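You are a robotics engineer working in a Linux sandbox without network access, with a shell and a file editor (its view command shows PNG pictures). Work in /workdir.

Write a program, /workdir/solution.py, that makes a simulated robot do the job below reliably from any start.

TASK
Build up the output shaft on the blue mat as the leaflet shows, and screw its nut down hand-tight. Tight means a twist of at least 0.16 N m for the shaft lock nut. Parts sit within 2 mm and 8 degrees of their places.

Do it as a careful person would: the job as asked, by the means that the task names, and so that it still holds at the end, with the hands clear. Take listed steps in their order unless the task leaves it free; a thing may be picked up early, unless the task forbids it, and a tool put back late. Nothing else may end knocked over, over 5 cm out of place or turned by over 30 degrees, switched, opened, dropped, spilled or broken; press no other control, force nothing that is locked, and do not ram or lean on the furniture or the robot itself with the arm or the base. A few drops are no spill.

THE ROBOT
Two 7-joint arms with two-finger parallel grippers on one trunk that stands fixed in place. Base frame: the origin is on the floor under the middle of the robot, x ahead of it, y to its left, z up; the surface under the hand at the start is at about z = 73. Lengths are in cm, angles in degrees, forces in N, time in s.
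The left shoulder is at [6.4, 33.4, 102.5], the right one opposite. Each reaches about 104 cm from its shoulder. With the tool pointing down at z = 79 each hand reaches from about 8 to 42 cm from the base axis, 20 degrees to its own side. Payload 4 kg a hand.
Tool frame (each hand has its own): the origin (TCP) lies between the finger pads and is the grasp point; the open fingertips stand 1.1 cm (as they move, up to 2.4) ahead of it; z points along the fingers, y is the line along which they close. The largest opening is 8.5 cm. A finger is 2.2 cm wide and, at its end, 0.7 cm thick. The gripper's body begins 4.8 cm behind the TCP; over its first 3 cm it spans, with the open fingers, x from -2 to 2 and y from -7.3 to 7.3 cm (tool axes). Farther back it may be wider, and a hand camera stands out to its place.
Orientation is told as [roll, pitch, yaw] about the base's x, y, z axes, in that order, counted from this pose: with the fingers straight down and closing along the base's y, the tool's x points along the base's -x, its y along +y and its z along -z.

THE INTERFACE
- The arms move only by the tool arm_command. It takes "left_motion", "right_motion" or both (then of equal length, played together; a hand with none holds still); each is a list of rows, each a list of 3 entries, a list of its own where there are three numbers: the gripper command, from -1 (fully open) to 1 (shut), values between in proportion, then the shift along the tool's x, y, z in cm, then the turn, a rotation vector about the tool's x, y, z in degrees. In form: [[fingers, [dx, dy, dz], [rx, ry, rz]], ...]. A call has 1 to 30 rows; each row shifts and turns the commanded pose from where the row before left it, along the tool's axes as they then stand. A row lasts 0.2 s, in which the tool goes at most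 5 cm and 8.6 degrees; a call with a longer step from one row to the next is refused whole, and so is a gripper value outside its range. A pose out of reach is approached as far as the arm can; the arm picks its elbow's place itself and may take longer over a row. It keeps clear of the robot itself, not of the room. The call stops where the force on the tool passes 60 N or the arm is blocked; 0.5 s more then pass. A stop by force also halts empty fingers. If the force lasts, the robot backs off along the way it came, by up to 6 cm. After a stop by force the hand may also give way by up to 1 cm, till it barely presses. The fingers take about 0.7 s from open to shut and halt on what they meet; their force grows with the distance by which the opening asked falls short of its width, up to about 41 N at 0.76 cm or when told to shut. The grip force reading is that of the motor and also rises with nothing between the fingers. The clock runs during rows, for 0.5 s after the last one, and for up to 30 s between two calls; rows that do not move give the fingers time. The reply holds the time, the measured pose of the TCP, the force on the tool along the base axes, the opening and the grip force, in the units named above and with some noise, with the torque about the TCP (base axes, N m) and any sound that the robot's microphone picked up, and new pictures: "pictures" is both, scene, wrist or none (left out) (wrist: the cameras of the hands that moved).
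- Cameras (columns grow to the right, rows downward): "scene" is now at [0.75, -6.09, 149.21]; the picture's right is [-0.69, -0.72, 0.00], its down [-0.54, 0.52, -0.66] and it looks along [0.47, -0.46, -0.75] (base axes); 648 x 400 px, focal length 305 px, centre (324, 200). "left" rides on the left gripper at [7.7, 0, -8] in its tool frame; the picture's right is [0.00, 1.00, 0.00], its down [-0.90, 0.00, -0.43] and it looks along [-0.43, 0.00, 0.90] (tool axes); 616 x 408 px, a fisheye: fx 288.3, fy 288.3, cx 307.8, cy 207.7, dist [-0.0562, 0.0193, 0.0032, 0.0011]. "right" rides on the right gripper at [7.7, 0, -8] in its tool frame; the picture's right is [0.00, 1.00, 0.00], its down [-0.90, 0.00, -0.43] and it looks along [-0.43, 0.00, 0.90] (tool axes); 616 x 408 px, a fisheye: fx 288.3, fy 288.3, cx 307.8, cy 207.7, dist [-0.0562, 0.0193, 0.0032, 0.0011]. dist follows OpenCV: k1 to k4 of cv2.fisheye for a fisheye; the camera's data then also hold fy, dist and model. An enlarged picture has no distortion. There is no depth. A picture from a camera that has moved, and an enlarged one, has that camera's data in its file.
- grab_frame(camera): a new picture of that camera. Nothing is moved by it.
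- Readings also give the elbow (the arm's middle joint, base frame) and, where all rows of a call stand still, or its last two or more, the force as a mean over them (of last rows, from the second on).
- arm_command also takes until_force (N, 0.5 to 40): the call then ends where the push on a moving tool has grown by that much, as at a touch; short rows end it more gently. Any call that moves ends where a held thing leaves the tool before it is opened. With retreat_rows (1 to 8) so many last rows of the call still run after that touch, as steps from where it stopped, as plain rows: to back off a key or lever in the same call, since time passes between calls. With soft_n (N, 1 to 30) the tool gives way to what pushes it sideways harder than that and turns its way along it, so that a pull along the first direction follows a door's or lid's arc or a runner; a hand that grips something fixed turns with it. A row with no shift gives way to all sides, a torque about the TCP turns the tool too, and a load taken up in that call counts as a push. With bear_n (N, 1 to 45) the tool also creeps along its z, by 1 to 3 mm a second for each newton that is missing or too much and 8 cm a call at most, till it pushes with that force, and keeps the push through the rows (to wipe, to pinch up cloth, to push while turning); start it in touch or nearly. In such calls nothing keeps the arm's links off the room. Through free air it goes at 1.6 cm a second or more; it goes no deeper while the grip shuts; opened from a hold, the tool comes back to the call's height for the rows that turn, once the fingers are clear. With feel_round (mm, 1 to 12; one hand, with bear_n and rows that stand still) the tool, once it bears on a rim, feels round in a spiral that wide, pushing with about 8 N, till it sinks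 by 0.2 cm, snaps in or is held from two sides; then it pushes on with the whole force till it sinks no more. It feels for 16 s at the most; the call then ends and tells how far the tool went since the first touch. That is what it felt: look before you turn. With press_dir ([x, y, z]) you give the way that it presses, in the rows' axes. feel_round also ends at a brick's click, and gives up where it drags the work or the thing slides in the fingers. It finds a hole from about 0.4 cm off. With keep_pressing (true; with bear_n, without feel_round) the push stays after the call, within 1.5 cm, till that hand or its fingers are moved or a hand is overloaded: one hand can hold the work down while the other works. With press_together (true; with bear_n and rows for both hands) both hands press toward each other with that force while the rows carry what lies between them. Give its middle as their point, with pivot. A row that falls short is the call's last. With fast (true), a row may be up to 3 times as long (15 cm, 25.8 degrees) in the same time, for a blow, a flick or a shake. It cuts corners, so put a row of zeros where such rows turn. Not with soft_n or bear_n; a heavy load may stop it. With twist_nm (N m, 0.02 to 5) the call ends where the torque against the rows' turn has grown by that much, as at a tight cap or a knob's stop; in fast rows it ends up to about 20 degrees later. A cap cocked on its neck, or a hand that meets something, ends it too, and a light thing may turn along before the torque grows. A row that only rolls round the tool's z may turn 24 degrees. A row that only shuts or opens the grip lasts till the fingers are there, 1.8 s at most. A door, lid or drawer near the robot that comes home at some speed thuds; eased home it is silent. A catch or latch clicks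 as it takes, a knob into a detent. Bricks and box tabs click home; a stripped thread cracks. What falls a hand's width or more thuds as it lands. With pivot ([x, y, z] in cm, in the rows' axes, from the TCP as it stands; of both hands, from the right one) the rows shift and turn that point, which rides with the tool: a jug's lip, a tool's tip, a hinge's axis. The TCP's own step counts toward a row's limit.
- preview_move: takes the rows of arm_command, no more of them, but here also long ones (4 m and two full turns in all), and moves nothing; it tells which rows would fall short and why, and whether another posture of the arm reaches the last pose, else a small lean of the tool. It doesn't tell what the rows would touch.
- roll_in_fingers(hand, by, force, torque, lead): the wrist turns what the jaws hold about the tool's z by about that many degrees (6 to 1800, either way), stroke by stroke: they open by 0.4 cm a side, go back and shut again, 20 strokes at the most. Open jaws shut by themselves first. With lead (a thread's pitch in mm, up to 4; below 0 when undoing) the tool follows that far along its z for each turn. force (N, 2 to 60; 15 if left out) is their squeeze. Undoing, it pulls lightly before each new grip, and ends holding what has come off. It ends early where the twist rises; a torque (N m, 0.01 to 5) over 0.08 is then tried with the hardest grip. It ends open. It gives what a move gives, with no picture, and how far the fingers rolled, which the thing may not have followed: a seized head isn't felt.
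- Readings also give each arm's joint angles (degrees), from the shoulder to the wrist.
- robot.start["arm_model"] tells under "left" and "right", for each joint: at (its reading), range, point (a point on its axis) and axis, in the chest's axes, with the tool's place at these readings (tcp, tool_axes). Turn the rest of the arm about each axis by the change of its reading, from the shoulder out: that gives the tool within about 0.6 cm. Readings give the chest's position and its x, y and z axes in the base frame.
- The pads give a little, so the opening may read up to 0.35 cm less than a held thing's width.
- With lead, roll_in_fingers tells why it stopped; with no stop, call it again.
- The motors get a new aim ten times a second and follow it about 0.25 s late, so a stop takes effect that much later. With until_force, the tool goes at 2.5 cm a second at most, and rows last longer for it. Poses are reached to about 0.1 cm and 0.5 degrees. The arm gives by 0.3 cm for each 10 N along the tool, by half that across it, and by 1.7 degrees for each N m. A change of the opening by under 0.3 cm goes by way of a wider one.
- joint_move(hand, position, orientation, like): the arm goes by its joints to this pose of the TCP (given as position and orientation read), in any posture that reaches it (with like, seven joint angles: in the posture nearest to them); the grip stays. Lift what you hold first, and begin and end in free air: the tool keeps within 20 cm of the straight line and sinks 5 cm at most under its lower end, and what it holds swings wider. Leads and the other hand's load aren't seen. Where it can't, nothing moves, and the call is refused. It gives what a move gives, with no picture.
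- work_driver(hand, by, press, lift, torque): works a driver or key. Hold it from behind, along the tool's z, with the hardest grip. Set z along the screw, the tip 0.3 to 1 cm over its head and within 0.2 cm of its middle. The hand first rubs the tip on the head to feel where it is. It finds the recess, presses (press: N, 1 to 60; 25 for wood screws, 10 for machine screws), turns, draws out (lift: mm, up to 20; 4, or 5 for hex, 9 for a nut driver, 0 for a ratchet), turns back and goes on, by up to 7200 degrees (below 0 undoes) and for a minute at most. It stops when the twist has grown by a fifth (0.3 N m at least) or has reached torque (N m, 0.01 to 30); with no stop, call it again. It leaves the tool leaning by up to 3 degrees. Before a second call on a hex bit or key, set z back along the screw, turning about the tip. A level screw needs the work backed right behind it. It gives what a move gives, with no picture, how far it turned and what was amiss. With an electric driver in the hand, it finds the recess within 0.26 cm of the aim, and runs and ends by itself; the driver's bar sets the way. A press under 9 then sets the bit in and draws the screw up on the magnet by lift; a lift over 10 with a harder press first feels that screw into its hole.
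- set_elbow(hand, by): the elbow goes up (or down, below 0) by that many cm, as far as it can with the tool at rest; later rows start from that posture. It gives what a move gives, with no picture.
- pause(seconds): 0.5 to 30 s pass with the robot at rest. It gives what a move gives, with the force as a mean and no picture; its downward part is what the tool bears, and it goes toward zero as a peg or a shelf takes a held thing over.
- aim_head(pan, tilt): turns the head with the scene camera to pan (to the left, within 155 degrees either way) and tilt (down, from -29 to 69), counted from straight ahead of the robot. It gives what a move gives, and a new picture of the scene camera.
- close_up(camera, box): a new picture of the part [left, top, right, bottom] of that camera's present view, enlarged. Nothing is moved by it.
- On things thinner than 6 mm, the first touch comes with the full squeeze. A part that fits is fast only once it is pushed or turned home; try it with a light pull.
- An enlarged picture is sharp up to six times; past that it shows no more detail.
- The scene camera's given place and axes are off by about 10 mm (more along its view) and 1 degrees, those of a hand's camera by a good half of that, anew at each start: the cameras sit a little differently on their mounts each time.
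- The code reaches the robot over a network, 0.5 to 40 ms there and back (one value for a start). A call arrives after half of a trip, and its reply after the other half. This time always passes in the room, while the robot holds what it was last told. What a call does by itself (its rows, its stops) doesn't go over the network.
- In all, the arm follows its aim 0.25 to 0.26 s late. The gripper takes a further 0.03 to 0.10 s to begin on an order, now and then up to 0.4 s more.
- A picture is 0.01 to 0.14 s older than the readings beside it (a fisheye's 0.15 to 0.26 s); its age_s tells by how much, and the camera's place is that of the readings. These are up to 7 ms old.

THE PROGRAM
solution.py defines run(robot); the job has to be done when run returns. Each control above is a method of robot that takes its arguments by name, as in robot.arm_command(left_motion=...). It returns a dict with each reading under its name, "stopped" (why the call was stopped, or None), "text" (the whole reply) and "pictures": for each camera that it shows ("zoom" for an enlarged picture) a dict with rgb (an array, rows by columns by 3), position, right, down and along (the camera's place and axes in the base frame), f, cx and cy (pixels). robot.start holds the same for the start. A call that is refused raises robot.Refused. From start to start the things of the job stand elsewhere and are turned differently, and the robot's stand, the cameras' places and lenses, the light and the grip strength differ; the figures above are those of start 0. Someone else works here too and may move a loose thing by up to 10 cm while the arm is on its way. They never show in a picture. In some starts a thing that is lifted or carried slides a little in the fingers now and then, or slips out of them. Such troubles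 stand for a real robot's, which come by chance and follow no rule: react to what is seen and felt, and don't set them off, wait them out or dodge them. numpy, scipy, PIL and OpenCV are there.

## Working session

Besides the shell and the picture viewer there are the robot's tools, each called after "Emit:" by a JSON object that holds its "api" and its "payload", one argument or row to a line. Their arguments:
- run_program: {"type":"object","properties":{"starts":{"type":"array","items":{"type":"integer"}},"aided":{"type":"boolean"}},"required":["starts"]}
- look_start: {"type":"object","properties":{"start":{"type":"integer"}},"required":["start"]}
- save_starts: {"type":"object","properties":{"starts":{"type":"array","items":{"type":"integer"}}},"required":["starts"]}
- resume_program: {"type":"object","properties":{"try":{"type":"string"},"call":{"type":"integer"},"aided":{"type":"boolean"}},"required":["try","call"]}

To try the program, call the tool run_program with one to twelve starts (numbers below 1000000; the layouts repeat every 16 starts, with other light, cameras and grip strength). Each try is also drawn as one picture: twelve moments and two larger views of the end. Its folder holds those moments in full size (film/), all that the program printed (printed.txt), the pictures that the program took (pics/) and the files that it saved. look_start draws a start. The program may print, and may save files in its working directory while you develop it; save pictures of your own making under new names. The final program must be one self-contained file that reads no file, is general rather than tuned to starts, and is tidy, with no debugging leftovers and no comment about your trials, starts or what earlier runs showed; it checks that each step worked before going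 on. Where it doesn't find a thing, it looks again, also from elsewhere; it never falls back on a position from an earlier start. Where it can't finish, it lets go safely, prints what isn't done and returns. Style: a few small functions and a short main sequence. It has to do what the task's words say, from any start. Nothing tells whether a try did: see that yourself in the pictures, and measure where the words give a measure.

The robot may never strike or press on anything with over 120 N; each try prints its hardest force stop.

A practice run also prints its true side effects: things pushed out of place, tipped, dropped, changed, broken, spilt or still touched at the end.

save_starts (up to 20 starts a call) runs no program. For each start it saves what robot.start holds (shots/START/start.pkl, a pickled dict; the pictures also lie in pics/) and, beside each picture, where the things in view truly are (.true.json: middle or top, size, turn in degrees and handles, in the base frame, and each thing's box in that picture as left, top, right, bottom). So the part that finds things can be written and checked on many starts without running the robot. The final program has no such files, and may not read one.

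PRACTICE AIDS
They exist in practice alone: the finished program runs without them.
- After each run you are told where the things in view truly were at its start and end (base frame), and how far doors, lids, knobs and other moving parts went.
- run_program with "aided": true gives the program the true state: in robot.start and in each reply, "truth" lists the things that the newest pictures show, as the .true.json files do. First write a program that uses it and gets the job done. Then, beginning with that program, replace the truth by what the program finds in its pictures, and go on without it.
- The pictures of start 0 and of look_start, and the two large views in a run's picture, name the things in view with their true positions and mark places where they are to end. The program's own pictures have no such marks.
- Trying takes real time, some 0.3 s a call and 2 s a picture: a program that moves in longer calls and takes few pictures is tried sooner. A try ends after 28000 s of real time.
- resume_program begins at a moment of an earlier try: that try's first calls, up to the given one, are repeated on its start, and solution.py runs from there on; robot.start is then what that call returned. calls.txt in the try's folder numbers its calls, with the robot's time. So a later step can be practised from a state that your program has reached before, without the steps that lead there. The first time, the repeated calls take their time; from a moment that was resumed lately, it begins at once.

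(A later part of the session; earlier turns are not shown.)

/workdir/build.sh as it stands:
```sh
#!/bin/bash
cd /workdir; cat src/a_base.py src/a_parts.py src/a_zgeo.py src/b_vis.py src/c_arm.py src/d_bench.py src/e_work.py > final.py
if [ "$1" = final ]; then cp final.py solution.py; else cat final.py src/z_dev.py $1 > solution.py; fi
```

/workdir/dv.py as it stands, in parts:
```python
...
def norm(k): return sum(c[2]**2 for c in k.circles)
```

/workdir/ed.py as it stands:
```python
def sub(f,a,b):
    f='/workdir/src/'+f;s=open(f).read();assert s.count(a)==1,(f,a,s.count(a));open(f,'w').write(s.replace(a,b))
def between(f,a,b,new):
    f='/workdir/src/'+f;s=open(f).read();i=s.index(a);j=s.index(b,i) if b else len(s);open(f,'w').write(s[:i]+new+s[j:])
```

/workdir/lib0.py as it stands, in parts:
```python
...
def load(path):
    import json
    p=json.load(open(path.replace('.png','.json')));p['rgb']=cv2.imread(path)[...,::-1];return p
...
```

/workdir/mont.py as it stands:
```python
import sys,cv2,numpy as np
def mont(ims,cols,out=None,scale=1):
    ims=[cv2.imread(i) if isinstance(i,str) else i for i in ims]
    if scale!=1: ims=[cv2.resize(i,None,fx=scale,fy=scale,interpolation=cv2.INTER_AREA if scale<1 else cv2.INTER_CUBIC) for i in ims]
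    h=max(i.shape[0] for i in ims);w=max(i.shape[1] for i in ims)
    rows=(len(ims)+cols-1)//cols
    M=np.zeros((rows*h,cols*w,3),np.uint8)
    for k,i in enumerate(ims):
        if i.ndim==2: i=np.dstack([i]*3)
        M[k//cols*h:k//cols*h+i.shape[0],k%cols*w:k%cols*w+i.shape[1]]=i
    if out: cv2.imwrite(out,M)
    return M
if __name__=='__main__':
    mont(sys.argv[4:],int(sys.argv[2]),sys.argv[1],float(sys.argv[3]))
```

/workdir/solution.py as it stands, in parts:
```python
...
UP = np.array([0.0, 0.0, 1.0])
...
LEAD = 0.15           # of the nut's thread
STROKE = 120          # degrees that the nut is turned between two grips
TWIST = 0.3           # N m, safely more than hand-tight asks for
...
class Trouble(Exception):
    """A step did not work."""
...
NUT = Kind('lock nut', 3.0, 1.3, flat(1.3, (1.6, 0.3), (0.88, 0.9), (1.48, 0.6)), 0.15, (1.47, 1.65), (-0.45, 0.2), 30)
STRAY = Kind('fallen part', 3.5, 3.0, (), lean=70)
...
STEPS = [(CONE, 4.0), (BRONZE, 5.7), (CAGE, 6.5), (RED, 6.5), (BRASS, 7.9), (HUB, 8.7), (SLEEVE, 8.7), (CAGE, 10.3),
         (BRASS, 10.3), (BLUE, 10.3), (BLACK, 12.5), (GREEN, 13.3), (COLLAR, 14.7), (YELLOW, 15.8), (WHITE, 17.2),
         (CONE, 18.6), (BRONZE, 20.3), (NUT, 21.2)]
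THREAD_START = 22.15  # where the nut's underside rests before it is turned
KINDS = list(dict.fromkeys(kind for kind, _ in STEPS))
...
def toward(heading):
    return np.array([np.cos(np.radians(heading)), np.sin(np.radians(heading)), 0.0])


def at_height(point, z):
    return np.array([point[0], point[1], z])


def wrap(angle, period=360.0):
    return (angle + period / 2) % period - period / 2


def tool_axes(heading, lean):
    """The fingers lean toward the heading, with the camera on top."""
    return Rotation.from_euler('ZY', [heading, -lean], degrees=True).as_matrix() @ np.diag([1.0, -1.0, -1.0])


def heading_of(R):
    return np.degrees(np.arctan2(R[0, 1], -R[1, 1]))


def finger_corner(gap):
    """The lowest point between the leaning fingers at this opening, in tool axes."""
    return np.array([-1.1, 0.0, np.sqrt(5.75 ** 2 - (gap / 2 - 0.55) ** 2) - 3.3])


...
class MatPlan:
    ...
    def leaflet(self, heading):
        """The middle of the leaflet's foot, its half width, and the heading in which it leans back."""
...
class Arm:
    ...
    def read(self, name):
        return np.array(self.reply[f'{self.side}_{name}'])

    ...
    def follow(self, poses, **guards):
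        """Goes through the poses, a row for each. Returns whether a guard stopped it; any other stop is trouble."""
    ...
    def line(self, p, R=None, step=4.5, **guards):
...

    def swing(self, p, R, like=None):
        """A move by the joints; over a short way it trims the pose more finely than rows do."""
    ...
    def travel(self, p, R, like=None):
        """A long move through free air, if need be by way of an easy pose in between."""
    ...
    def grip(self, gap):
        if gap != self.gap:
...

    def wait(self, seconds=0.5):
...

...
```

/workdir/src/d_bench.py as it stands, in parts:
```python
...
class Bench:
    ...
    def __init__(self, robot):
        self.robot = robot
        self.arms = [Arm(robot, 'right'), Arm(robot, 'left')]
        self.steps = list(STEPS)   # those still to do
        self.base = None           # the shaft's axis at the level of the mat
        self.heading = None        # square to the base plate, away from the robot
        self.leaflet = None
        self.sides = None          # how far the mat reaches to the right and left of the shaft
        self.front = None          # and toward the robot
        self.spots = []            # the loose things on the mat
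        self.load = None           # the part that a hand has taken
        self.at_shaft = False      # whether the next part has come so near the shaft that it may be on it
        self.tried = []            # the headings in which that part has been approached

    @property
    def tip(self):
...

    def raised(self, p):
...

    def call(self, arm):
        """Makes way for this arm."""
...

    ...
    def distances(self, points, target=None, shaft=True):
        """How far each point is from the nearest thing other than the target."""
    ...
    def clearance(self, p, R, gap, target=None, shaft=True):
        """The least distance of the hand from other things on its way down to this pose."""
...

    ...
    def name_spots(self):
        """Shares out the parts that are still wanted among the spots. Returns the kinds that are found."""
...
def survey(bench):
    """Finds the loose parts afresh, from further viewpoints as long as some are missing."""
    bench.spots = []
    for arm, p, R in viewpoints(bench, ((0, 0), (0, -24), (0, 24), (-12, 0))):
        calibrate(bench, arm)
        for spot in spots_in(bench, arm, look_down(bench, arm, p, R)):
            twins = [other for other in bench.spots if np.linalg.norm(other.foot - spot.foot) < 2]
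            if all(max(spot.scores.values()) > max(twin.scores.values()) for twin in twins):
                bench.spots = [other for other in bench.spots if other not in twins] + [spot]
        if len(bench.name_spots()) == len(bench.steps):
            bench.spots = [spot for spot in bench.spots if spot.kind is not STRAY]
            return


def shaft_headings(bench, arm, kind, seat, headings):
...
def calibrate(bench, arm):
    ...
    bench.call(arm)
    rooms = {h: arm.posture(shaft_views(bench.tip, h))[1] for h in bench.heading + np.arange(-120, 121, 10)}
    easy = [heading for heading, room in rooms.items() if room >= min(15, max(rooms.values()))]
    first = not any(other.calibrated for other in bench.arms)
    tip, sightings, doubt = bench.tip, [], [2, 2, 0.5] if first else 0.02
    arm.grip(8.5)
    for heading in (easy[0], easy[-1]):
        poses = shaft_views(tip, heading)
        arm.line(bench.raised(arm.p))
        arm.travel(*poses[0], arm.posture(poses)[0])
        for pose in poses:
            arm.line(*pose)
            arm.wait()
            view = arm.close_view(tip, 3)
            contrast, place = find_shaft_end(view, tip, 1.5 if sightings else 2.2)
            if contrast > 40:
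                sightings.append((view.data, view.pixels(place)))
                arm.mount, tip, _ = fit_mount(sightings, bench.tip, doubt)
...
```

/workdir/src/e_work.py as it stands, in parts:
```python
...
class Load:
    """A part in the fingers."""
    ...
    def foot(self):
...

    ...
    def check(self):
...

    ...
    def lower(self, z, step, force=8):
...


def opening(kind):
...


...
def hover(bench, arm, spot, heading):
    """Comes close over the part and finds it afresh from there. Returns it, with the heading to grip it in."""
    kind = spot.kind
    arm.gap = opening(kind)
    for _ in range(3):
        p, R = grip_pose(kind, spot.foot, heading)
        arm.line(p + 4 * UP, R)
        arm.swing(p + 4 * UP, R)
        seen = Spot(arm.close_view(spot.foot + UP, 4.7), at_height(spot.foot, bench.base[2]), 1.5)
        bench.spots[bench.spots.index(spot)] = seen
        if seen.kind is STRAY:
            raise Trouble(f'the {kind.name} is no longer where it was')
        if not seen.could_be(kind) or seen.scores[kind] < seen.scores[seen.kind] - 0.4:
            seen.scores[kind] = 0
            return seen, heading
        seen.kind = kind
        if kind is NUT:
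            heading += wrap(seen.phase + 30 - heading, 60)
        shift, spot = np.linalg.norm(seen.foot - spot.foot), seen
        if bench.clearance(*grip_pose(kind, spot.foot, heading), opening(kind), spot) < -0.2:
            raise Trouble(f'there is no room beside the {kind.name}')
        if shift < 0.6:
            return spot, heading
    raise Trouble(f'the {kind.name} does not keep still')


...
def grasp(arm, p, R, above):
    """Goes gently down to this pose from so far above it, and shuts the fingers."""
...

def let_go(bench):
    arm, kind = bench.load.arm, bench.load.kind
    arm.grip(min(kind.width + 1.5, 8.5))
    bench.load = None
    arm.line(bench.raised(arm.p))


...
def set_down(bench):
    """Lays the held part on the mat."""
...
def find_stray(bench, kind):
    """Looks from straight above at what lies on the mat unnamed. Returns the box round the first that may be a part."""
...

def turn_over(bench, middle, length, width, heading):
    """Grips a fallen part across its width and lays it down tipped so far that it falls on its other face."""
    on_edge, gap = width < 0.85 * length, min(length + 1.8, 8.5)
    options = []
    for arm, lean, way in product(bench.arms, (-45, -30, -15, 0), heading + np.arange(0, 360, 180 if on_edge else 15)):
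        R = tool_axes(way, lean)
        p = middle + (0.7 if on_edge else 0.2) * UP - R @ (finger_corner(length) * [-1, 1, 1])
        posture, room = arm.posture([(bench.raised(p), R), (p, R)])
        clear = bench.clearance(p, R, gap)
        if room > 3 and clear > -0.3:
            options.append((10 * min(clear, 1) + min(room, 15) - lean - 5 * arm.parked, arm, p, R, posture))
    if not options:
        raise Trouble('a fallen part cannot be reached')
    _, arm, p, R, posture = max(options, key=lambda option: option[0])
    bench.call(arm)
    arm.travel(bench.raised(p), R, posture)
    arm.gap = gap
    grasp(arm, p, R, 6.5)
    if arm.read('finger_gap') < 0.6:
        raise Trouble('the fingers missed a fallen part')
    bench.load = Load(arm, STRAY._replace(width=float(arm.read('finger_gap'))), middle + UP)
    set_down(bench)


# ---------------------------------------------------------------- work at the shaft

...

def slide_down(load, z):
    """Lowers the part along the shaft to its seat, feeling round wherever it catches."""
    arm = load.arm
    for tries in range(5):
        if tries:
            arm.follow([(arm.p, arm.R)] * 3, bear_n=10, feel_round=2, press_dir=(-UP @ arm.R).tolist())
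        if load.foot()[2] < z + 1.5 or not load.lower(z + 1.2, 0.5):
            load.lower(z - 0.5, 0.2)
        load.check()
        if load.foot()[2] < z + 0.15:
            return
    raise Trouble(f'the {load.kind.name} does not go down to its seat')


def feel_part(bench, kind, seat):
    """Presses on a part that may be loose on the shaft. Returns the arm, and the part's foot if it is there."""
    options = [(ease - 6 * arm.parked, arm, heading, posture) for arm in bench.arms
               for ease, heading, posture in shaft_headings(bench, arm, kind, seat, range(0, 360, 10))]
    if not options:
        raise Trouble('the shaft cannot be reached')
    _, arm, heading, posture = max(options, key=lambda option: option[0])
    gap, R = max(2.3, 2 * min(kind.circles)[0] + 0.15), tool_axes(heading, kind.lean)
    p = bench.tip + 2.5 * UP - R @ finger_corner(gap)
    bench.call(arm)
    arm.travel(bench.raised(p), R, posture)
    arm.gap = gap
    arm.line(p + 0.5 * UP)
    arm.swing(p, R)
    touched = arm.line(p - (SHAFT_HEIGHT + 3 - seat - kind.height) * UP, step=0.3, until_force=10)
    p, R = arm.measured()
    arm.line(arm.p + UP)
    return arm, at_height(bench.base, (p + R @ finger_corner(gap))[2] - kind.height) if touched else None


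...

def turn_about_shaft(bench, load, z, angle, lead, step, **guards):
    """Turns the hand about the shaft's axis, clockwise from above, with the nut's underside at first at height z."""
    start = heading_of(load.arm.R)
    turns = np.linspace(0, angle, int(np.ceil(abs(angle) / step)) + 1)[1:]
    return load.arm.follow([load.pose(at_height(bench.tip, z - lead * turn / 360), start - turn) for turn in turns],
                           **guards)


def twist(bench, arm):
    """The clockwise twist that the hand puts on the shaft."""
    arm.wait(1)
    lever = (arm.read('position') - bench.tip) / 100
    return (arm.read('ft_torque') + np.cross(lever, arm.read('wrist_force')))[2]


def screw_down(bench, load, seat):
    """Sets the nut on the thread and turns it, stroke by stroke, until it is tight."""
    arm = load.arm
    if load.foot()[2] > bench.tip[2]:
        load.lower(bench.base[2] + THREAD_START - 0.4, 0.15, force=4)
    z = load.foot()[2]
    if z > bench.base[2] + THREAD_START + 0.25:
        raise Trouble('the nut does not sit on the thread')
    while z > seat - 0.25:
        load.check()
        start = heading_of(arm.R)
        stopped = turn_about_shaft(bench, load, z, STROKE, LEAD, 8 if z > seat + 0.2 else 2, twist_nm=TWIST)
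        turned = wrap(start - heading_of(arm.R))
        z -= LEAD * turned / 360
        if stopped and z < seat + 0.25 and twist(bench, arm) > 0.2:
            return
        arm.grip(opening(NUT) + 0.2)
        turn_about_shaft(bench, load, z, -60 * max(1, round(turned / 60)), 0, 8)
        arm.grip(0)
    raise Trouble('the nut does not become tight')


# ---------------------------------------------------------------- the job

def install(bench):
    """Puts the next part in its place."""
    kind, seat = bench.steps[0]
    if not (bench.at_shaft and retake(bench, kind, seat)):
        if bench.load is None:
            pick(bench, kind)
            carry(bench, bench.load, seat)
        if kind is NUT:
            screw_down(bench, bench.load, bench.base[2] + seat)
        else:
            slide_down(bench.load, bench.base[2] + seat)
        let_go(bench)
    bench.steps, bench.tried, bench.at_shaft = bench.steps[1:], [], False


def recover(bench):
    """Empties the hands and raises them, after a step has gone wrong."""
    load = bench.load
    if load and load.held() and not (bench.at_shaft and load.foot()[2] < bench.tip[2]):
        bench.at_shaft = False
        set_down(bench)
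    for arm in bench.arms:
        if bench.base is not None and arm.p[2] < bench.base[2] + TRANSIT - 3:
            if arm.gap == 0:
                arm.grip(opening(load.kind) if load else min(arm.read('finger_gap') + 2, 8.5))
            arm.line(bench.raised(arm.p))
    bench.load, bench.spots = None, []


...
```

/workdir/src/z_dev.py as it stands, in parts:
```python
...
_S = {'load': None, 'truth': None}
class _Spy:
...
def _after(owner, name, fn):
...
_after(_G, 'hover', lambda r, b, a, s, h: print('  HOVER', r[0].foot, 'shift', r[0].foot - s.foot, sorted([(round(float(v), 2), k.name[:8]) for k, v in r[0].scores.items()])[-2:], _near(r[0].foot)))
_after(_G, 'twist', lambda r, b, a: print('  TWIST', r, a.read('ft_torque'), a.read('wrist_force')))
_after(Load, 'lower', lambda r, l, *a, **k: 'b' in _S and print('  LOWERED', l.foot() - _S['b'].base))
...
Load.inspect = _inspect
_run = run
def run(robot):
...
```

```bash
cd /workdir && cat > /tmp/e3.py <<'EOF'
import sys; sys.path.insert(0,'/workdir')
from ed import *
between('e_work.py','def slide_down(','def feel_part(','''def slide_down(bench, load, z):
    """Lowers the part along the shaft to its seat. Where it catches, it is eased up and tried a little aside."""
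    arm, heading = load.arm, heading_of(load.arm.R)
    for tries in range(14):
        if tries:
            aside = (0.09 + 0.012 * tries) * toward(137.5 * tries)
            turn = 0.4 * tries * (-1) ** tries if load.kind.sixfold else 0
            arm.line(arm.p + 0.6 * UP, step=0.5)
            arm.swing(*load.pose(at_height(bench.base + aside, load.foot()[2]), heading + turn))
        if load.foot()[2] > z + 3:
            if load.lower(z + 2.6, 0.5):
                load.check()
                continue
            arm.swing(*load.pose(at_height(bench.base, z + 2.6), heading_of(arm.R)))
        load.lower(z - 0.5, 0.2)
        load.check()
        if load.foot()[2] < z + 0.15:
            return
    raise Trouble(f'the {load.kind.name} does not go down to its seat')


''')
sub('e_work.py',"slide_down(bench.load, bench.base[2] + seat)","slide_down(bench, bench.load, bench.base[2] + seat)")
between('e_work.py','def turn_about_shaft(','# ---------------------------------------------------------------- the job','''def twist(bench, arm):
    """The clockwise twist that the hand puts on the shaft."""
    lever = (arm.read('position') - bench.tip) / 100
    return (arm.read('ft_torque') + np.cross(lever, arm.read('wrist_force')))[2]


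def stroke(bench, load, z, start, step):
    """Turns the nut on from this height and heading, bit by bit once it resists. Returns whether it is tight."""
    def pose(turn):
        return load.pose(at_height(bench.tip, z - LEAD * turn / 360), start - turn)

    arm = load.arm
    if twist(bench, arm) < 0.1:
        arm.follow([pose(turn) for turn in range(step, STROKE + 1, step)], twist_nm=0.15)
    turn = wrap(start - heading_of(arm.R))
    while turn < STROKE - 1:
        turn += 1 if twist(bench, arm) > 0.1 else 2
        arm.follow([pose(turn)])
        if twist(bench, arm) > TWIST:
            arm.wait(1)
            if twist(bench, arm) > TWIST:
                return True
    return False


def screw_down(bench, load, seat):
    """Sets the nut on the thread and turns it, stroke by stroke, until it is tight."""
    arm, start = load.arm, heading_of(load.arm.R)
    if load.foot()[2] > bench.tip[2]:
        load.lower(bench.base[2] + THREAD_START - 0.4, 0.15, force=4)
    load.check()
    z = load.foot()[2]
    if z > bench.base[2] + THREAD_START + 0.25:
        raise Trouble('the nut does not sit on the thread')
    while not stroke(bench, load, z, start, 8 if z > seat + 0.2 else 2):
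        z -= LEAD * STROKE / 360
        if z < seat - 0.3:
            raise Trouble('the nut does not become tight')
        arm.grip(opening(NUT) + 0.2)
        arm.follow([load.pose(at_height(bench.tip, z), start - turn) for turn in range(STROKE - 8, -1, -8)])
        arm.swing(arm.p, arm.R)
        arm.grip(0)
        load.check()
    if z > seat + 0.3:
        raise Trouble('the nut binds before it is down')


''')
# stale spots, misfits
sub('d_bench.py',"        self.load = None  ","        self.surveyed = False      # whether those are still to be trusted\n        self.load = None  ")
sub('d_bench.py',"has been approached\n","has been approached\n        self.misfits = []          # the places where it seemed to be from afar, but not from close by\n")
sub('d_bench.py',"    bench.spots = []\n    for arm, p, R in viewpoints","    bench.spots, bench.surveyed = [], False\n    for arm, p, R in viewpoints")
sub('d_bench.py',"""            twins = [other""","""            if sum(np.linalg.norm(spot.foot - misfit) < 1.5 for misfit in bench.misfits) > 1:
                spot.scores = dict.fromkeys(KINDS, 0)
            twins = [other""")
sub('d_bench.py',"""if spot.kind is not STRAY]
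            return
""","""if spot.kind is not STRAY]
            break
    bench.surveyed = True
""")
sub('e_work.py',"""        if seen.kind is STRAY:
""","""        if seen.kind is STRAY:
            bench.misfits.append(spot.foot)
""")
sub('e_work.py',"""            seen.scores[kind] = 0
""","""            bench.misfits.append(spot.foot)
            seen.scores[kind] = 0
""")
sub('e_work.py',"""    for _ in range(3):
        if kind not in bench.name_spots():
            survey(bench)
        if kind not in bench.name_spots():
            turn_over(bench, *find_stray(bench, kind))""","""    for _ in range(3):
        if not bench.surveyed or kind not in bench.name_spots():
            survey(bench)
        if kind not in bench.name_spots():
            set_right(bench, *find_stray(bench, kind))""")
sub('e_work.py',"    let_go(bench)\n    bench.spots = []\n","    let_go(bench)\n    bench.surveyed, bench.misfits = False, []\n")
sub('e_work.py',"bench.load, bench.spots = None, []","bench.load, bench.surveyed = None, False")
sub('e_work.py',"bench.steps, bench.tried, bench.at_shaft = bench.steps[1:], [], False","bench.steps, bench.at_shaft, bench.tried, bench.misfits = bench.steps[1:], False, [], []")
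between('e_work.py','def turn_over(','# ---------------------------------------------------------------- work at','''def set_right(bench, middle, length, width, heading):
    """Takes a fallen part off what it leans on, or else tips it so far that it comes to lie on its other face."""
    alone = bench.distances(middle[None])[0] > length / 2 + 0.7
    on_edge, gap = width < 0.85 * length, min(length + 1.8, 8.5)
    options = []
    for arm, lean, way in product(bench.arms, (-45, -30, -15) if alone else (0, 20, 40),
                                  heading + np.arange(0, 360, 180 if on_edge else 15)):
        R = tool_axes(way, lean)
        p = middle + (0.7 if on_edge else 0.2) * UP - R @ (finger_corner(length) * [np.sign(lean), 1, 1])
        posture, room = arm.posture([(bench.raised(p), R), (p, R)])
        clear = bench.clearance(p, R, gap)
        if room > 3 and clear > -0.3:
            options.append((10 * min(clear, 1) + min(room, 15) - alone * lean - 5 * arm.parked, arm, lean, p, R, posture))
    if not options:
        raise Trouble('a fallen part cannot be reached')
    _, arm, lean, p, R, posture = max(options, key=lambda option: option[0])
    bench.call(arm)
    arm.travel(bench.raised(p), R, posture)
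    arm.gap = gap
    grasp(arm, p, R, 6.5)
    kind = STRAY._replace(width=float(arm.read('finger_gap')), lean=STRAY.lean if alone else lean)
    if kind.width < 0.6:
        raise Trouble('the fingers missed a fallen part')
    bench.load = Load(arm, kind, middle + alone * UP)
    set_down(bench)


''')
sub('e_work.py',"""def let_go(bench):""",'''def rise(bench, arm):
    try:
        arm.line(bench.raised(arm.p))
    except Trouble:
        arm.swing(bench.raised(arm.p), arm.R)


def let_go(bench):''')
sub('e_work.py',"    bench.load = None\n    arm.line(bench.raised(arm.p))","    bench.load = None\n    rise(bench, arm)")
sub('e_work.py',"8.5))\n            arm.line(bench.raised(arm.p))","8.5))\n            rise(bench, arm)")
sub('z_dev.py',"_after(_G, 'twist', lambda r, b, a: print('  TWIST', r, a.read('ft_torque'), a.read('wrist_force')))","_after(_G, 'stroke', lambda r, b, l, z, *a: print('  STROKE', r, 'z %.2f' % (z - b.base[2]), 'twist %.2f' % twist(b, l.arm), 'foot', l.foot() - b.base))")
between('z_dev.py',"_run = run",None,'''_install = install; _find = find_bench; _RESUME = None
def install(b):
    if not b.tried and not b.at_shaft:
        print('STATE', b.robot.n, repr(dict(done=18 - len(b.steps), base=b.base.tolist(), heading=float(b.heading), leaflet=[b.leaflet[0].tolist(), float(b.leaflet[1]), float(b.leaflet[2])], sides=[float(x) for x in b.sides], front=float(b.front),
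          arms=[[a.mount.tolist(), a.calibrated, a.parked, a.gap] for a in b.arms])))
    _install(b)
def find_bench(b):
    if not _RESUME: return _find(b)
    s = _RESUME; _S['b'] = b; b.steps = STEPS[s['done']:]; b.base = np.array(s['base']); b.heading = s['heading']; b.leaflet = (np.array(s['leaflet'][0]), *s['leaflet'][1:]); b.sides = s['sides']; b.front = s['front']
    for a, (m, c, p, g) in zip(b.arms, s['arms']):
        a.mount, a.calibrated, a.gap = np.array(m), c, float(a.read('finger_gap')); a.parked = bool(np.linalg.norm(a.p - [40, -55 * a.sign, 115]) < 2)
_run = run
def run(robot):
    try: _run(_Spy(robot))
    except Exception: print(_tb.format_exc())
    print('\\n' * 1600)
''')
EOF
python3 /tmp/e3.py; cat > res.py <<'EOF'
"""python3 res.py run n_done [extra.py]: build solution.py to resume that run at the step after n_done parts"""
import sys,subprocess
run,done=sys.argv[1],int(sys.argv[2])
l=[l for l in open(f'runs/{run}/printed.txt') if l.startswith('STATE') and f"'done': {done}," in l][0]
_,n,d=l.split(' ',2)
open('src/zz_res.py','w').write('_RESUME = '+d+'\n'+(open(sys.argv[3]).read() if len(sys.argv)>3 else ''))
subprocess.run(['./build.sh','src/zz_res.py']);print('call',n)
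EOF
grep -E "^BENCH" runs/023_start3/printed.txt; grep FIT runs/023_start3/printed.txt | tail -1; grep -B2 "^PICK lock nut" runs/023_start3/printed.txt | cut -c1-100
```

```text
BENCH [ 48.1  -50.63  73.  ] -44.999999999999986 (array([ 61.36, -56.55,  73.5 ]), np.float64(21.69367581995234), np.float64(-43.999999999999986)) (np.float64(-35.585147684253684), np.float64(36.115479928062236))
  FIT (array([-0.19,  0.26,  0.82,  0.13,  0.56,  0.45]), array([ 47.69, -50.6 ,  95.58]), array([0.01, 0.01, 0.01, 0.01]))
   #470 841.1 arm_cr  p [47.99, -49.27, 95.69] F [-0.2, 0.5, -0.5] T [0.0, 0.02, 0.05] gap 5.51 q [2
   #471 842.2 arm_cr  p [47.85, -49.39, 105.9] F [-0.3, 0.0, -1.1] T [-0.04, -0.02, 0.01] gap 5.51 q
PICK lock nut [ 62.86 -47.66  72.98] right 285.10377713511775 [  1.  31.   0.  69.  30.  74. -83.] c
```

```bash
cd /workdir && echo "STATE 471 {'done': 17, 'base': [47.69,-50.6,72.98], 'heading': -45.0, 'leaflet': [[61.36,-56.55,73.5],21.69,-44.0], 'sides': [-35.6,36.1], 'front': -18, 'arms': [[[-0.19,0.26,0.82,0.13,0.56,0.45],True,False,5.5],[[0.,0,0,0,0,0],False,True,8.5]]}" >> runs/023_start3/printed.txt && python3 res.py 023_start3 17
```

```text
call 471
```

Emit:
{"api": "resume_program", "payload": {
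  "try": "023_start3",
  "call": 471
}}

```text
start 3: the program ran to its end; ended at 1261 s after 211 calls; force stops 0; side effects: none; picture: runs/028_start3/film.png
truly, at the start (base frame, cm): shaft bearing cone middle [62.1, -33.7, 73.8], turned -163.0 degrees; bronze thrust ring middle [23.1, -69.6, 73.4], turned -175.0 degrees; needle cage middle [60.2, -19.7, 74.1], turned 8.0 degrees; red-marked gear middle [57.3, -41.1, 74.1], turned 133.0 degrees; brass synchro ring middle [26.2, -55.6, 73.4], turned -7.0 degrees; dark synchro hub middle [52.4, -25.3, 73.8], turned 161.0 degrees; grooved shift sleeve middle [38.2, -57.6, 73.8], turned 115.0 degrees; needle cage middle [37.2, -70.8, 74.1], turned -164.0 degrees; brass synchro ring middle [75.2, -34.0, 73.4], turned -171.0 degrees; blue-marked gear middle [36.8, -44.0, 74.1], turned 21.0 degrees; wide black distance ring middle [68.6, -38.7, 73.4], turned 50.0 degrees; green-marked gear middle [32.2, -65.3, 73.7], turned -6.0 degrees; bright distance collar middle [40.4, -81.1, 73.5], turned 125.0 degrees; yellow-marked gear middle [45.8, -39.2, 73.7], turned -42.0 degrees; white-marked gear middle [67.8, -26.6, 73.7], turned 5.0 degrees; shaft bearing cone middle [45.1, -64.2, 73.8], turned 96.0 degrees
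truly, at the end (base frame, cm): shaft bearing cone middle [47.7, -50.5, 77.8], turned 161.0 degrees; bronze thrust ring middle [47.7, -50.5, 93.7], turned -110.0 degrees; red-marked gear middle [47.7, -50.5, 80.6], turned 118.0 degrees; brass synchro ring middle [47.8, -50.6, 81.3], turned 25.0 degrees; grooved shift sleeve middle [47.8, -50.6, 82.5], turned 125.0 degrees; needle cage middle [47.7, -50.6, 84.4], turned -147.0 degrees; brass synchro ring middle [47.7, -50.6, 83.7], turned 95.0 degrees; blue-marked gear middle [47.7, -50.6, 84.4], turned 43.0 degrees; wide black distance ring middle [47.8, -50.6, 85.9], turned 49.0 degrees; green-marked gear middle [47.8, -50.5, 87.0], turned -15.0 degrees; bright distance collar middle [47.8, -50.5, 88.3], turned 161.0 degrees; yellow-marked gear middle [47.7, -50.5, 89.5], turned -74.0 degrees; white-marked gear middle [47.7, -50.5, 90.9], turned -15.0 degrees; shaft bearing cone middle [47.8, -50.5, 92.5], turned 146.0 degrees; shaft lock nut middle [47.7, -50.6, 94.9], turned -15.0 degrees; output shaft leaflet middle [67.5, -63.4, 86.3], turned -134.0 degrees
1248.2 arm_cr  p [47.19, -51.07, 97.05] F [0.8, -0.5, -3.2] T [-0.06, -0.01, 0.3] gap 3.05 q [-89, 54, -87, 101, 34, 58, 44]  
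   #206 1250.5 arm_cr  p [47.18, -51.05, 97.05] F [-0.9, -1.8, -5.1] T [0.02, 0.02, 0.28] gap 3.05 q [-90, 53, -87, 101, 34, 57, 43]  
   #207 1251.2 arm_cr  p [47.18, -51.05, 97.05] F [-2.9, -2.4, -1.8] T [0.0, -0.04, 0.59] gap 3.05 q [-90, 53, -87, 102, 34, 57, 43]  
  STROKE True z 21.24 twist 0.65 foot [-0.02  0.02 21.22]
   #209 1254.6 arm_cr  p [47.17, -51.04, 97.05] F [1.2, -0.2, 0.8] T [-0.01, 0.04, -0.05] gap 4.51 q [-90, 52, -87, 102, 34, 56, 42]  
   #210 1255.6 arm_cr  p [47.13, -51.03, 105.91] F [0.4, 0.9, 0.3] T [0.01, -0.03, -0.02] gap 4.51 q [-91, 47, -93, 92, 27, 68, 43]  
   #211 1260.5 jointr  p [40.05, -54.99, 115.06] F [1.1, -0.6, -1.1] T [-0.02, 0.02, 0.03] gap 4.51 q [-33, 13, 0, 73, 0, 95, 3]  
The shaft is built up and its nut is tight.
```

```bash
cd /workdir && grep -E "STROKE|^the|LOWERED" runs/028_start3/printed.txt | cut -c1-120; awk '/z 21.(39|34|29|24)/{f=1} f' runs/028_start3/printed.txt | grep '#' | awk '{for(i=1;i<=NF;i++) if($i=="T"){printf "%s%s ", ($4 ~ /twist/ ? "G":""), $(i+3)}}' | tr -d ']' | fold -w 200; echo; sed -n '/STROKE/,$p' runs/028_start3/printed.txt | grep "#" | head -8 | cut -c1-170
```

```text
the lock nut sits badly in the fingers
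  LOWERED [13.08  8.69 -0.01]
the lock nut sits badly in the fingers
  LOWERED [12.96  8.72 -0.01]
the lock nut sits badly in the fingers
  LOWERED [12.99  8.67  0.01]
  LOWERED [-0.04 -0.05 22.14]
  STROKE False z 22.14 twist 0.03 foot [ 0.01  0.14 22.1 ]
  STROKE False z 22.09 twist 0.04 foot [ 0.05  0.04 22.09]
  STROKE False z 22.04 twist 0.00 foot [ 0.02  0.13 21.98]
  STROKE False z 21.99 twist -0.03 foot [ 0.02  0.13 21.92]
  STROKE False z 21.94 twist -0.02 foot [ 0.07  0.02 21.9 ]
  STROKE False z 21.89 twist -0.03 foot [ 0.03  0.12 21.85]
  STROKE False z 21.84 twist -0.02 foot [ 0.04  0.09 21.8 ]
  STROKE False z 21.79 twist -0.04 foot [ 0.02  0.13 21.78]
  STROKE False z 21.74 twist -0.02 foot [ 0.05  0.03 21.66]
  STROKE False z 21.69 twist 0.00 foot [ 0.03  0.1  21.62]
  STROKE False z 21.64 twist -0.01 foot [ 0.02  0.13 21.64]
  STROKE False z 21.59 twist -0.01 foot [ 0.06  0.04 21.54]
  STROKE False z 21.54 twist 0.03 foot [ 0.04  0.08 21.5 ]
  STROKE False z 21.49 twist 0.00 foot [ 0.06  0.03 21.39]
  STROKE False z 21.44 twist 0.04 foot [ 0.05  0.1  21.36]
  STROKE False z 21.39 twist -0.00 foot [ 0.05  0.06 21.37]
  STROKE False z 21.34 twist 0.06 foot [ 0.03  0.13 21.31]
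  STROKE False z 21.29 twist 0.29 foot [ 0.03  0.13 21.27]
  STROKE True z 21.24 twist 0.65 foot [-0.02  0.02 21.22]
0.0 0.03 -0.03 0.02 G0.03 G0.04 0.02 -0.03 0.03 0.01 G0.05 G-0.15 0.2 0.17 0.24 0.24 0.23 0.29 0.31 0.28 0.26 0.31 0.26 0.31 0.03 0.02 0.0 0.19 0.3 0.28 0.59 -0.05 -0.02 0.03 
   #97 999.5 arm_cr  p [47.52, -49.81, 97.93] F [0.8, -0.1, 0.3] T [0.02, -0.03, 0.02] gap 4.37 q [2, 16, 7, 109, 35, 50, -93]  
   #98 1003.7 arm_cr  p [47.26, -51.06, 97.94] F [-0.5, 0.2, 0.2] T [0.0, 0.02, 0.01] gap 4.37 q [-84, 36, -63, 100, 4, 53, 72]  
   #99 1004.4 jointr  p [47.26, -51.05, 97.93] F [-0.1, -0.1, 0.3] T [-0.03, -0.01, -0.02] gap 4.37 q [-84, 36, -63, 100, 4, 53, 72]  
   #100 1005.5 arm_cr  p [47.24, -51.04, 97.94] F [-0.4, 1.1, -0.8] T [0.0, 0.05, -0.01] gap 2.98 q [-84, 36, -63, 100, 4, 53, 72]  
   #101 1009.7 arm_cr {'twist_nm': 0.15} p [47.54, -49.9, 97.92] F [2.9, 1.7, 2.1] T [0.01, 0.07, 0.06] gap 2.98 q [6, 16, 11, 109, 34, 49, -92]  
   #102 1010.8 arm_cr  p [47.5, -49.93, 97.76] F [-0.5, 0.9, 0.6] T [-0.01, 0.02, 0.02] gap 4.39 q [5, 16, 11, 109, 34, 49, -92]  
   #103 1015.1 arm_cr  p [47.24, -51.09, 97.85] F [0.9, -0.8, -0.1] T [-0.01, 0.04, -0.03] gap 4.39 q [-83, 34, -60, 100, 0, 53, 75]  
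   #104 1015.8 jointr  p [47.23, -51.1, 97.84] F [0.2, 0.0, -0.1] T [0.0, -0.04, 0.03] gap 4.39 q [-82, 34, -60, 100, 0, 53, 75]  
```

View /workdir/runs/028_start3/film.png

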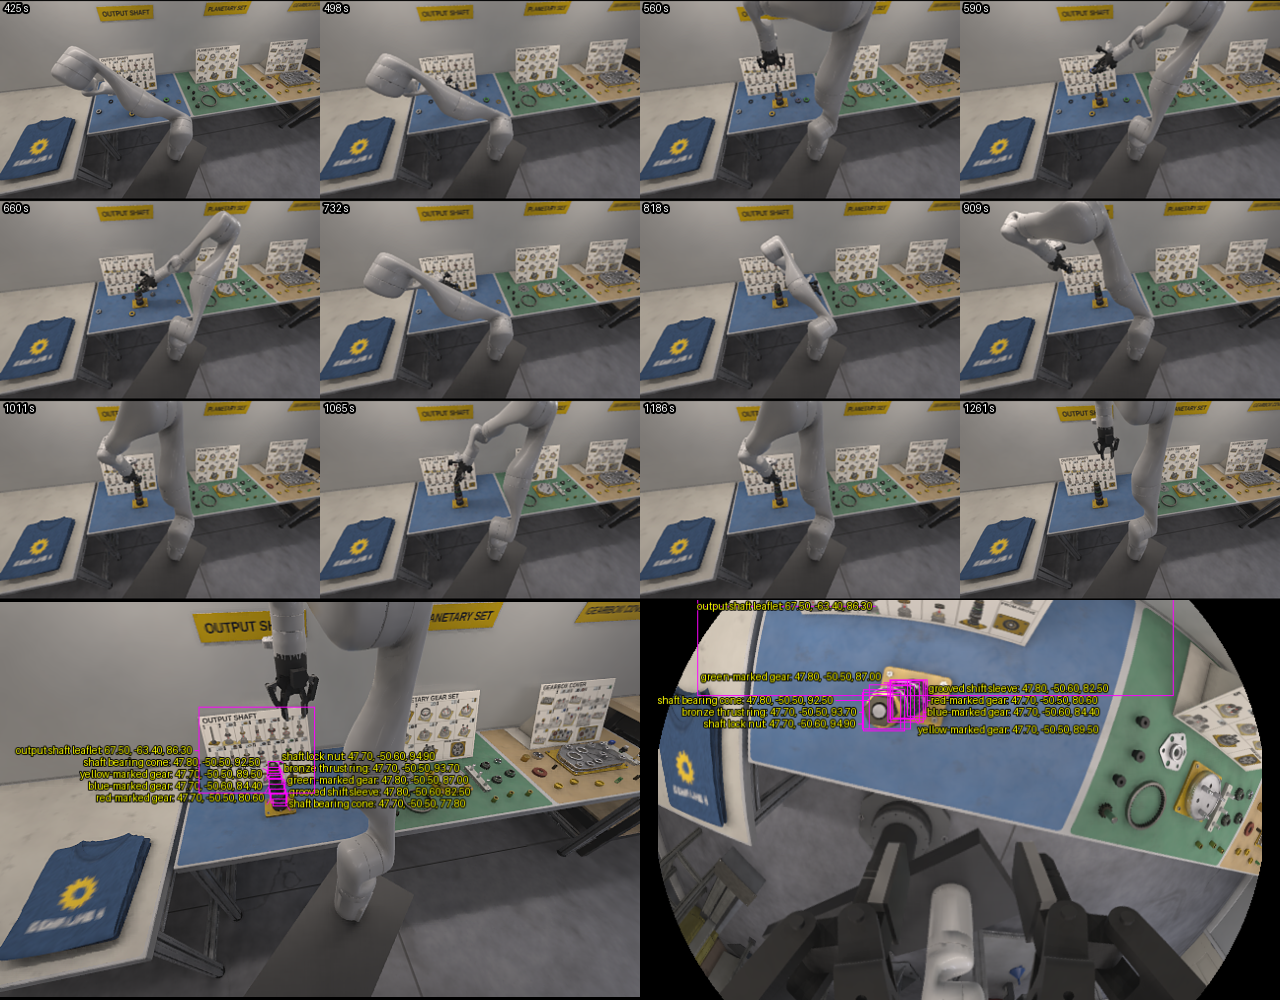

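```bash
cd /workdir && grep -E "INSPECT|HOVER|PICK" runs/028_start3/printed.txt | cut -c1-150; ls runs/028_start3/pics/*zoom.png | head -8 | tr '\n' ' '; P=($(ls runs/028_start3/pics/*zoom.png)); python3 mont.py v/a.png 4 0.5 ${P[1]} ${P[2]} ${P[-3]} ${P[-2]}
```

```text
PICK lock nut [ 62.85 -47.65  72.98] right 285.9467961331915 [  1.  31.  -0.  70.  30.  73. -82.] clear 2.6
  HOVER [ 62.91 -47.68  72.98] shift [ 0.06 -0.03  0.  ] [(-0.15, 'white-ma'), (1.69, 'lock nut')] []
  INSPECT [ 62.97 -47.66  76.95] shift [0. 0. 0.] phase -13.4 gain 1.26 dz -0.32 mid z 77.60 []
PICK lock nut [ 60.63 -41.89  72.98] right 344.5866192866422 [-58.  31. -80.  96.  54.  58. -51.] clear 3.9
  HOVER [ 60.66 -41.96  72.98] shift [ 0.03 -0.06  0.  ] [(-0.09, 'white-ma'), (1.48, 'lock nut')] []
  INSPECT [ 60.67 -42.02  76.96] shift [0. 0. 0.] phase -15.1 gain 1.27 dz 0.35 mid z 77.61 []
PICK lock nut [ 60.46 -41.86  72.98] right 284.47648516098377 [  8.  29.   0.  74.  31.  76. -90.] clear 6.1
  HOVER [ 60.62 -41.81  72.98] shift [0.16 0.05 0.  ] [(-0.22, 'white-ma'), (1.95, 'lock nut')] []
  INSPECT [ 60.66 -41.9   76.97] shift [0. 0. 0.] phase -14.6 gain 1.16 dz -0.48 mid z 77.62 []
PICK lock nut [ 60.58 -41.98  72.98] right 344.66877229929906 [-59.  31. -80.  96.  54.  58. -50.] clear 3.8
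  HOVER [ 60.61 -42.    72.98] shift [ 0.03 -0.02  0.  ] [(-0.2, 'dark syn'), (1.73, 'lock nut')] []
  INSPECT [ 60.59 -42.09  76.93] shift [ 0.08 -0.1   0.  ] phase 14.5 gain 1.29 dz 0.06 mid z 77.58 []
  INSPECT [ 47.63 -50.65  96.73] shift [-0.05 -0.02  0.  ] phase 14.6 gain 0.95 dz -0.26 mid z 97.38 []
runs/028_start3/pics/528_zoom.png runs/028_start3/pics/529_zoom.png runs/028_start3/pics/530_zoom.png runs/028_start3/pics/534_zoom.png runs/028_start3/pics/542_zoom.png runs/028_start3/pics/553_zoom.png runs/028_start3/pics/554_zoom.png runs/028_start3/pics/555_zoom.png 
```

View /workdir/v/a.png

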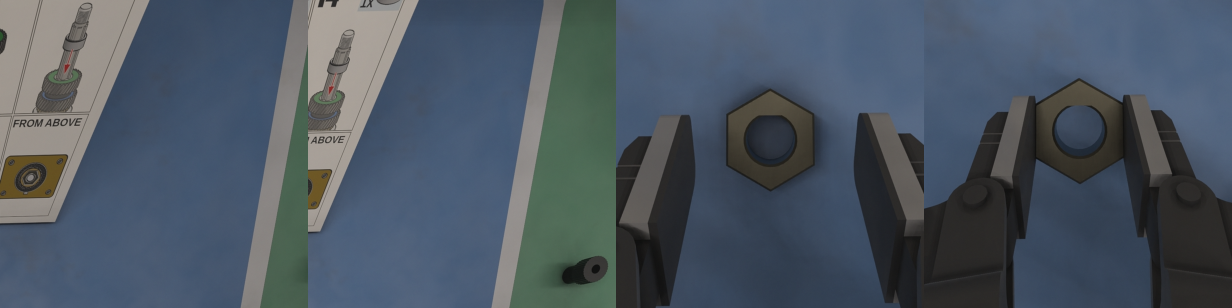

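```bash
cd /workdir && cat build.sh && cat src/a_base.py src/a_parts.py src/a_zgeo.py
```

```text
#!/bin/bash
cd /workdir; cat src/a_base.py src/a_parts.py src/a_zgeo.py src/b_vis.py src/c_arm.py src/d_bench.py src/e_work.py > final.py
if [ "$1" = final ]; then cp final.py solution.py; else cat final.py src/z_dev.py $1 > solution.py; fi
"""Builds up the output shaft: finds the parts, threads them on in the leaflet's order and screws the nut down."""
from itertools import product
from typing import NamedTuple

import cv2
import numpy as np
from scipy.optimize import least_squares, linear_sum_assignment
from scipy.spatial.transform import Rotation

UP = np.array([0.0, 0.0, 1.0])
TABLE = 73.0          # rough height of the mat, measured afresh by touch
SHAFT_HEIGHT = 22.6   # from the mat to the shaft's end
TRANSIT = 33.0        # above the mat: clears the shaft and the leaflet
LEAN = 55.0           # lets a held ring run down the shaft with the hand beside it
LEAD = 0.15           # of the nut's thread
STROKE = 120          # degrees that the nut is turned between two grips
TWIST = 0.3           # N m, safely more than hand-tight asks for
ATTEMPTS = 8          # at any one step
CAMERA = np.array([7.7, 0.0, -8.0])
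JOINT_LIMITS = np.array([175, 126, 175, 145, 175, 117, 175.0])
UPPER_ARM, FOREARM, HAND = 42.07, 31.43, 30.95


class Trouble(Exception):
    """A step did not work."""


# ---------------------------------------------------------------- the parts

class Kind(NamedTuple):
    """A part: its size, the circles that show from above as (radius, height, strength), and its top's warmth."""
    name: str
    width: float
    height: float
    circles: tuple
    warmth: float = 0.0
    sixfold: tuple = ()        # two radii between which its edge steps six times round
    grip: tuple = (0.0, 0.12)  # how far ahead of its middle and over its underside the fingers' corner goes
    lean: float = LEAN


def flat(height, *edges):
    return tuple((radius, height, strength) for radius, strength in edges)


SPLINE, GROOVES = ((0.82, 0.4), (0.92, -0.2), (1.04, 0.6)), (1.04, 0.82)
CONE = Kind('bearing cone', 4.3, 1.7, flat(1.7, (1.06, 0.7), (1.24, 0.6)) + flat(1.55, (1.42, 0.9), (1.86, 1.2)))
BRONZE = Kind('bronze thrust ring', 4.0, 0.8, flat(0.8, (1.08, 1.2), (1.96, 1.2)), 0.4)
CAGE = Kind('needle cage', 2.7, 2.2, flat(2.2, (1.03, 1.2), (1.32, 1.1)), 0.45)
RED = Kind('red-marked gear', 6.0, 2.2, flat(2.2, (1.4, 1.2), (1.73, 1.0)) + flat(1.4, (1.9, 0.0), (2.53, 0.9)), 0.65)
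BRASS = Kind('brass synchro ring', 4.9, 0.8, flat(0.8, (1.82, 1.2), (2.2, 0.9)), 0.6)
HUB = Kind('dark synchro hub', 4.2, 1.6, flat(1.6, *SPLINE, (1.98, 0.7)), 0.15, GROOVES)
SLEEVE = Kind('shift sleeve', 5.8, 1.6, flat(1.6, (2.24, 1.3), (2.82, 1.3)))
BLUE = Kind('blue-marked gear', 5.5, 2.2, flat(2.2, (1.38, 1.3), (1.84, 1.3), (2.3, 1.0)), -0.8, grip=(0.0, 0.87))
BLACK = Kind('black distance ring', 3.6, 0.8, flat(0.8, (1.06, 1.1), (1.78, 1.1)))
GREEN = Kind('green-marked gear', 5.1, 1.4, flat(1.4, *SPLINE, (1.3, 1.3), (2.12, 0.8)), -0.1, GROOVES)
COLLAR = Kind('bright distance collar', 2.7, 1.1, flat(1.1, (1.06, 1.1), (1.32, 1.1)))
YELLOW = Kind('yellow-marked gear', 4.6, 1.4, flat(1.4, *SPLINE, (1.3, 1.3), (1.88, 1.2)), 1.0, GROOVES)
WHITE = Kind('white-marked gear', 4.1, 1.4, flat(1.4, *SPLINE, (1.76, 0.35), (1.92, -0.35), (1.31, 0.9), (1.62, 0.6)),
             0.0, GROOVES)
NUT = Kind('lock nut', 3.0, 1.3, flat(1.3, (1.6, 0.3), (0.88, 0.9), (1.48, 0.6)), 0.15, (1.47, 1.65), (-0.45, 0.2), 30)
STRAY = Kind('fallen part', 3.5, 3.0, (), lean=70)

# The leaflet's steps: each part, and how high above the mat its underside comes to rest.
STEPS = [(CONE, 4.0), (BRONZE, 5.7), (CAGE, 6.5), (RED, 6.5), (BRASS, 7.9), (HUB, 8.7), (SLEEVE, 8.7), (CAGE, 10.3),
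         (BRASS, 10.3), (BLUE, 10.3), (BLACK, 12.5), (GREEN, 13.3), (COLLAR, 14.7), (YELLOW, 15.8), (WHITE, 17.2),
         (CONE, 18.6), (BRONZE, 20.3), (NUT, 21.2)]
THREAD_START = 22.15  # where the nut's underside rests before it is turned
KINDS = list(dict.fromkeys(kind for kind, _ in STEPS))


# ---------------------------------------------------------------- geometry

def toward(heading):
    return np.array([np.cos(np.radians(heading)), np.sin(np.radians(heading)), 0.0])


def at_height(point, z):
    return np.array([point[0], point[1], z])


def wrap(angle, period=360.0):
    return (angle + period / 2) % period - period / 2


def tool_axes(heading, lean):
    """The fingers lean toward the heading, with the camera on top."""
    return Rotation.from_euler('ZY', [heading, -lean], degrees=True).as_matrix() @ np.diag([1.0, -1.0, -1.0])


def heading_of(R):
    return np.degrees(np.arctan2(R[0, 1], -R[1, 1]))


def finger_corner(gap):
    """The lowest point between the leaning fingers at this opening, in tool axes."""
    return np.array([-1.1, 0.0, np.sqrt(5.75 ** 2 - (gap / 2 - 0.55) ** 2) - 3.3])


def grip_pose(kind, foot, heading):
    """The tool's pose that holds a part with the middle of its underside at the foot."""
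    R = tool_axes(heading, kind.lean)
    return foot + kind.grip[0] * toward(heading) + kind.grip[1] * UP - R @ finger_corner(kind.width), R


def hand_spheres(p, R, gap):
    """Centres and radii of spheres that enclose the fingers, the gripper, its camera and the wrist."""
    spheres = [(8.2, 0, -9.1, 1.9), (-4.2, 0, -9.3, 1.5), (-4.2, 0, -11, 1.5), (0, 0, -11, 4), (0, 0, -16, 4.2),
               (0, 0, -21, 4.5), (0, 0, -26, 5), (0, 0, -31, 7.5)]
    for side in (-1, 1):
        spheres += [(0, side * (gap / 2 + 0.35), finger_corner(gap)[2] - 1, 1), (0, side * (gap / 2 + 0.8), -1.2, 1.3),
                    (0, side * (gap / 2 + 1.3), -4, 1.9), (0, 4 * side, -7.5, 2.1), (5.5, 3 * side, -15.5, 2.2)]
    spheres = np.array(spheres)
    return p + spheres[:, :3] @ R.T, spheres[:, 3]
```

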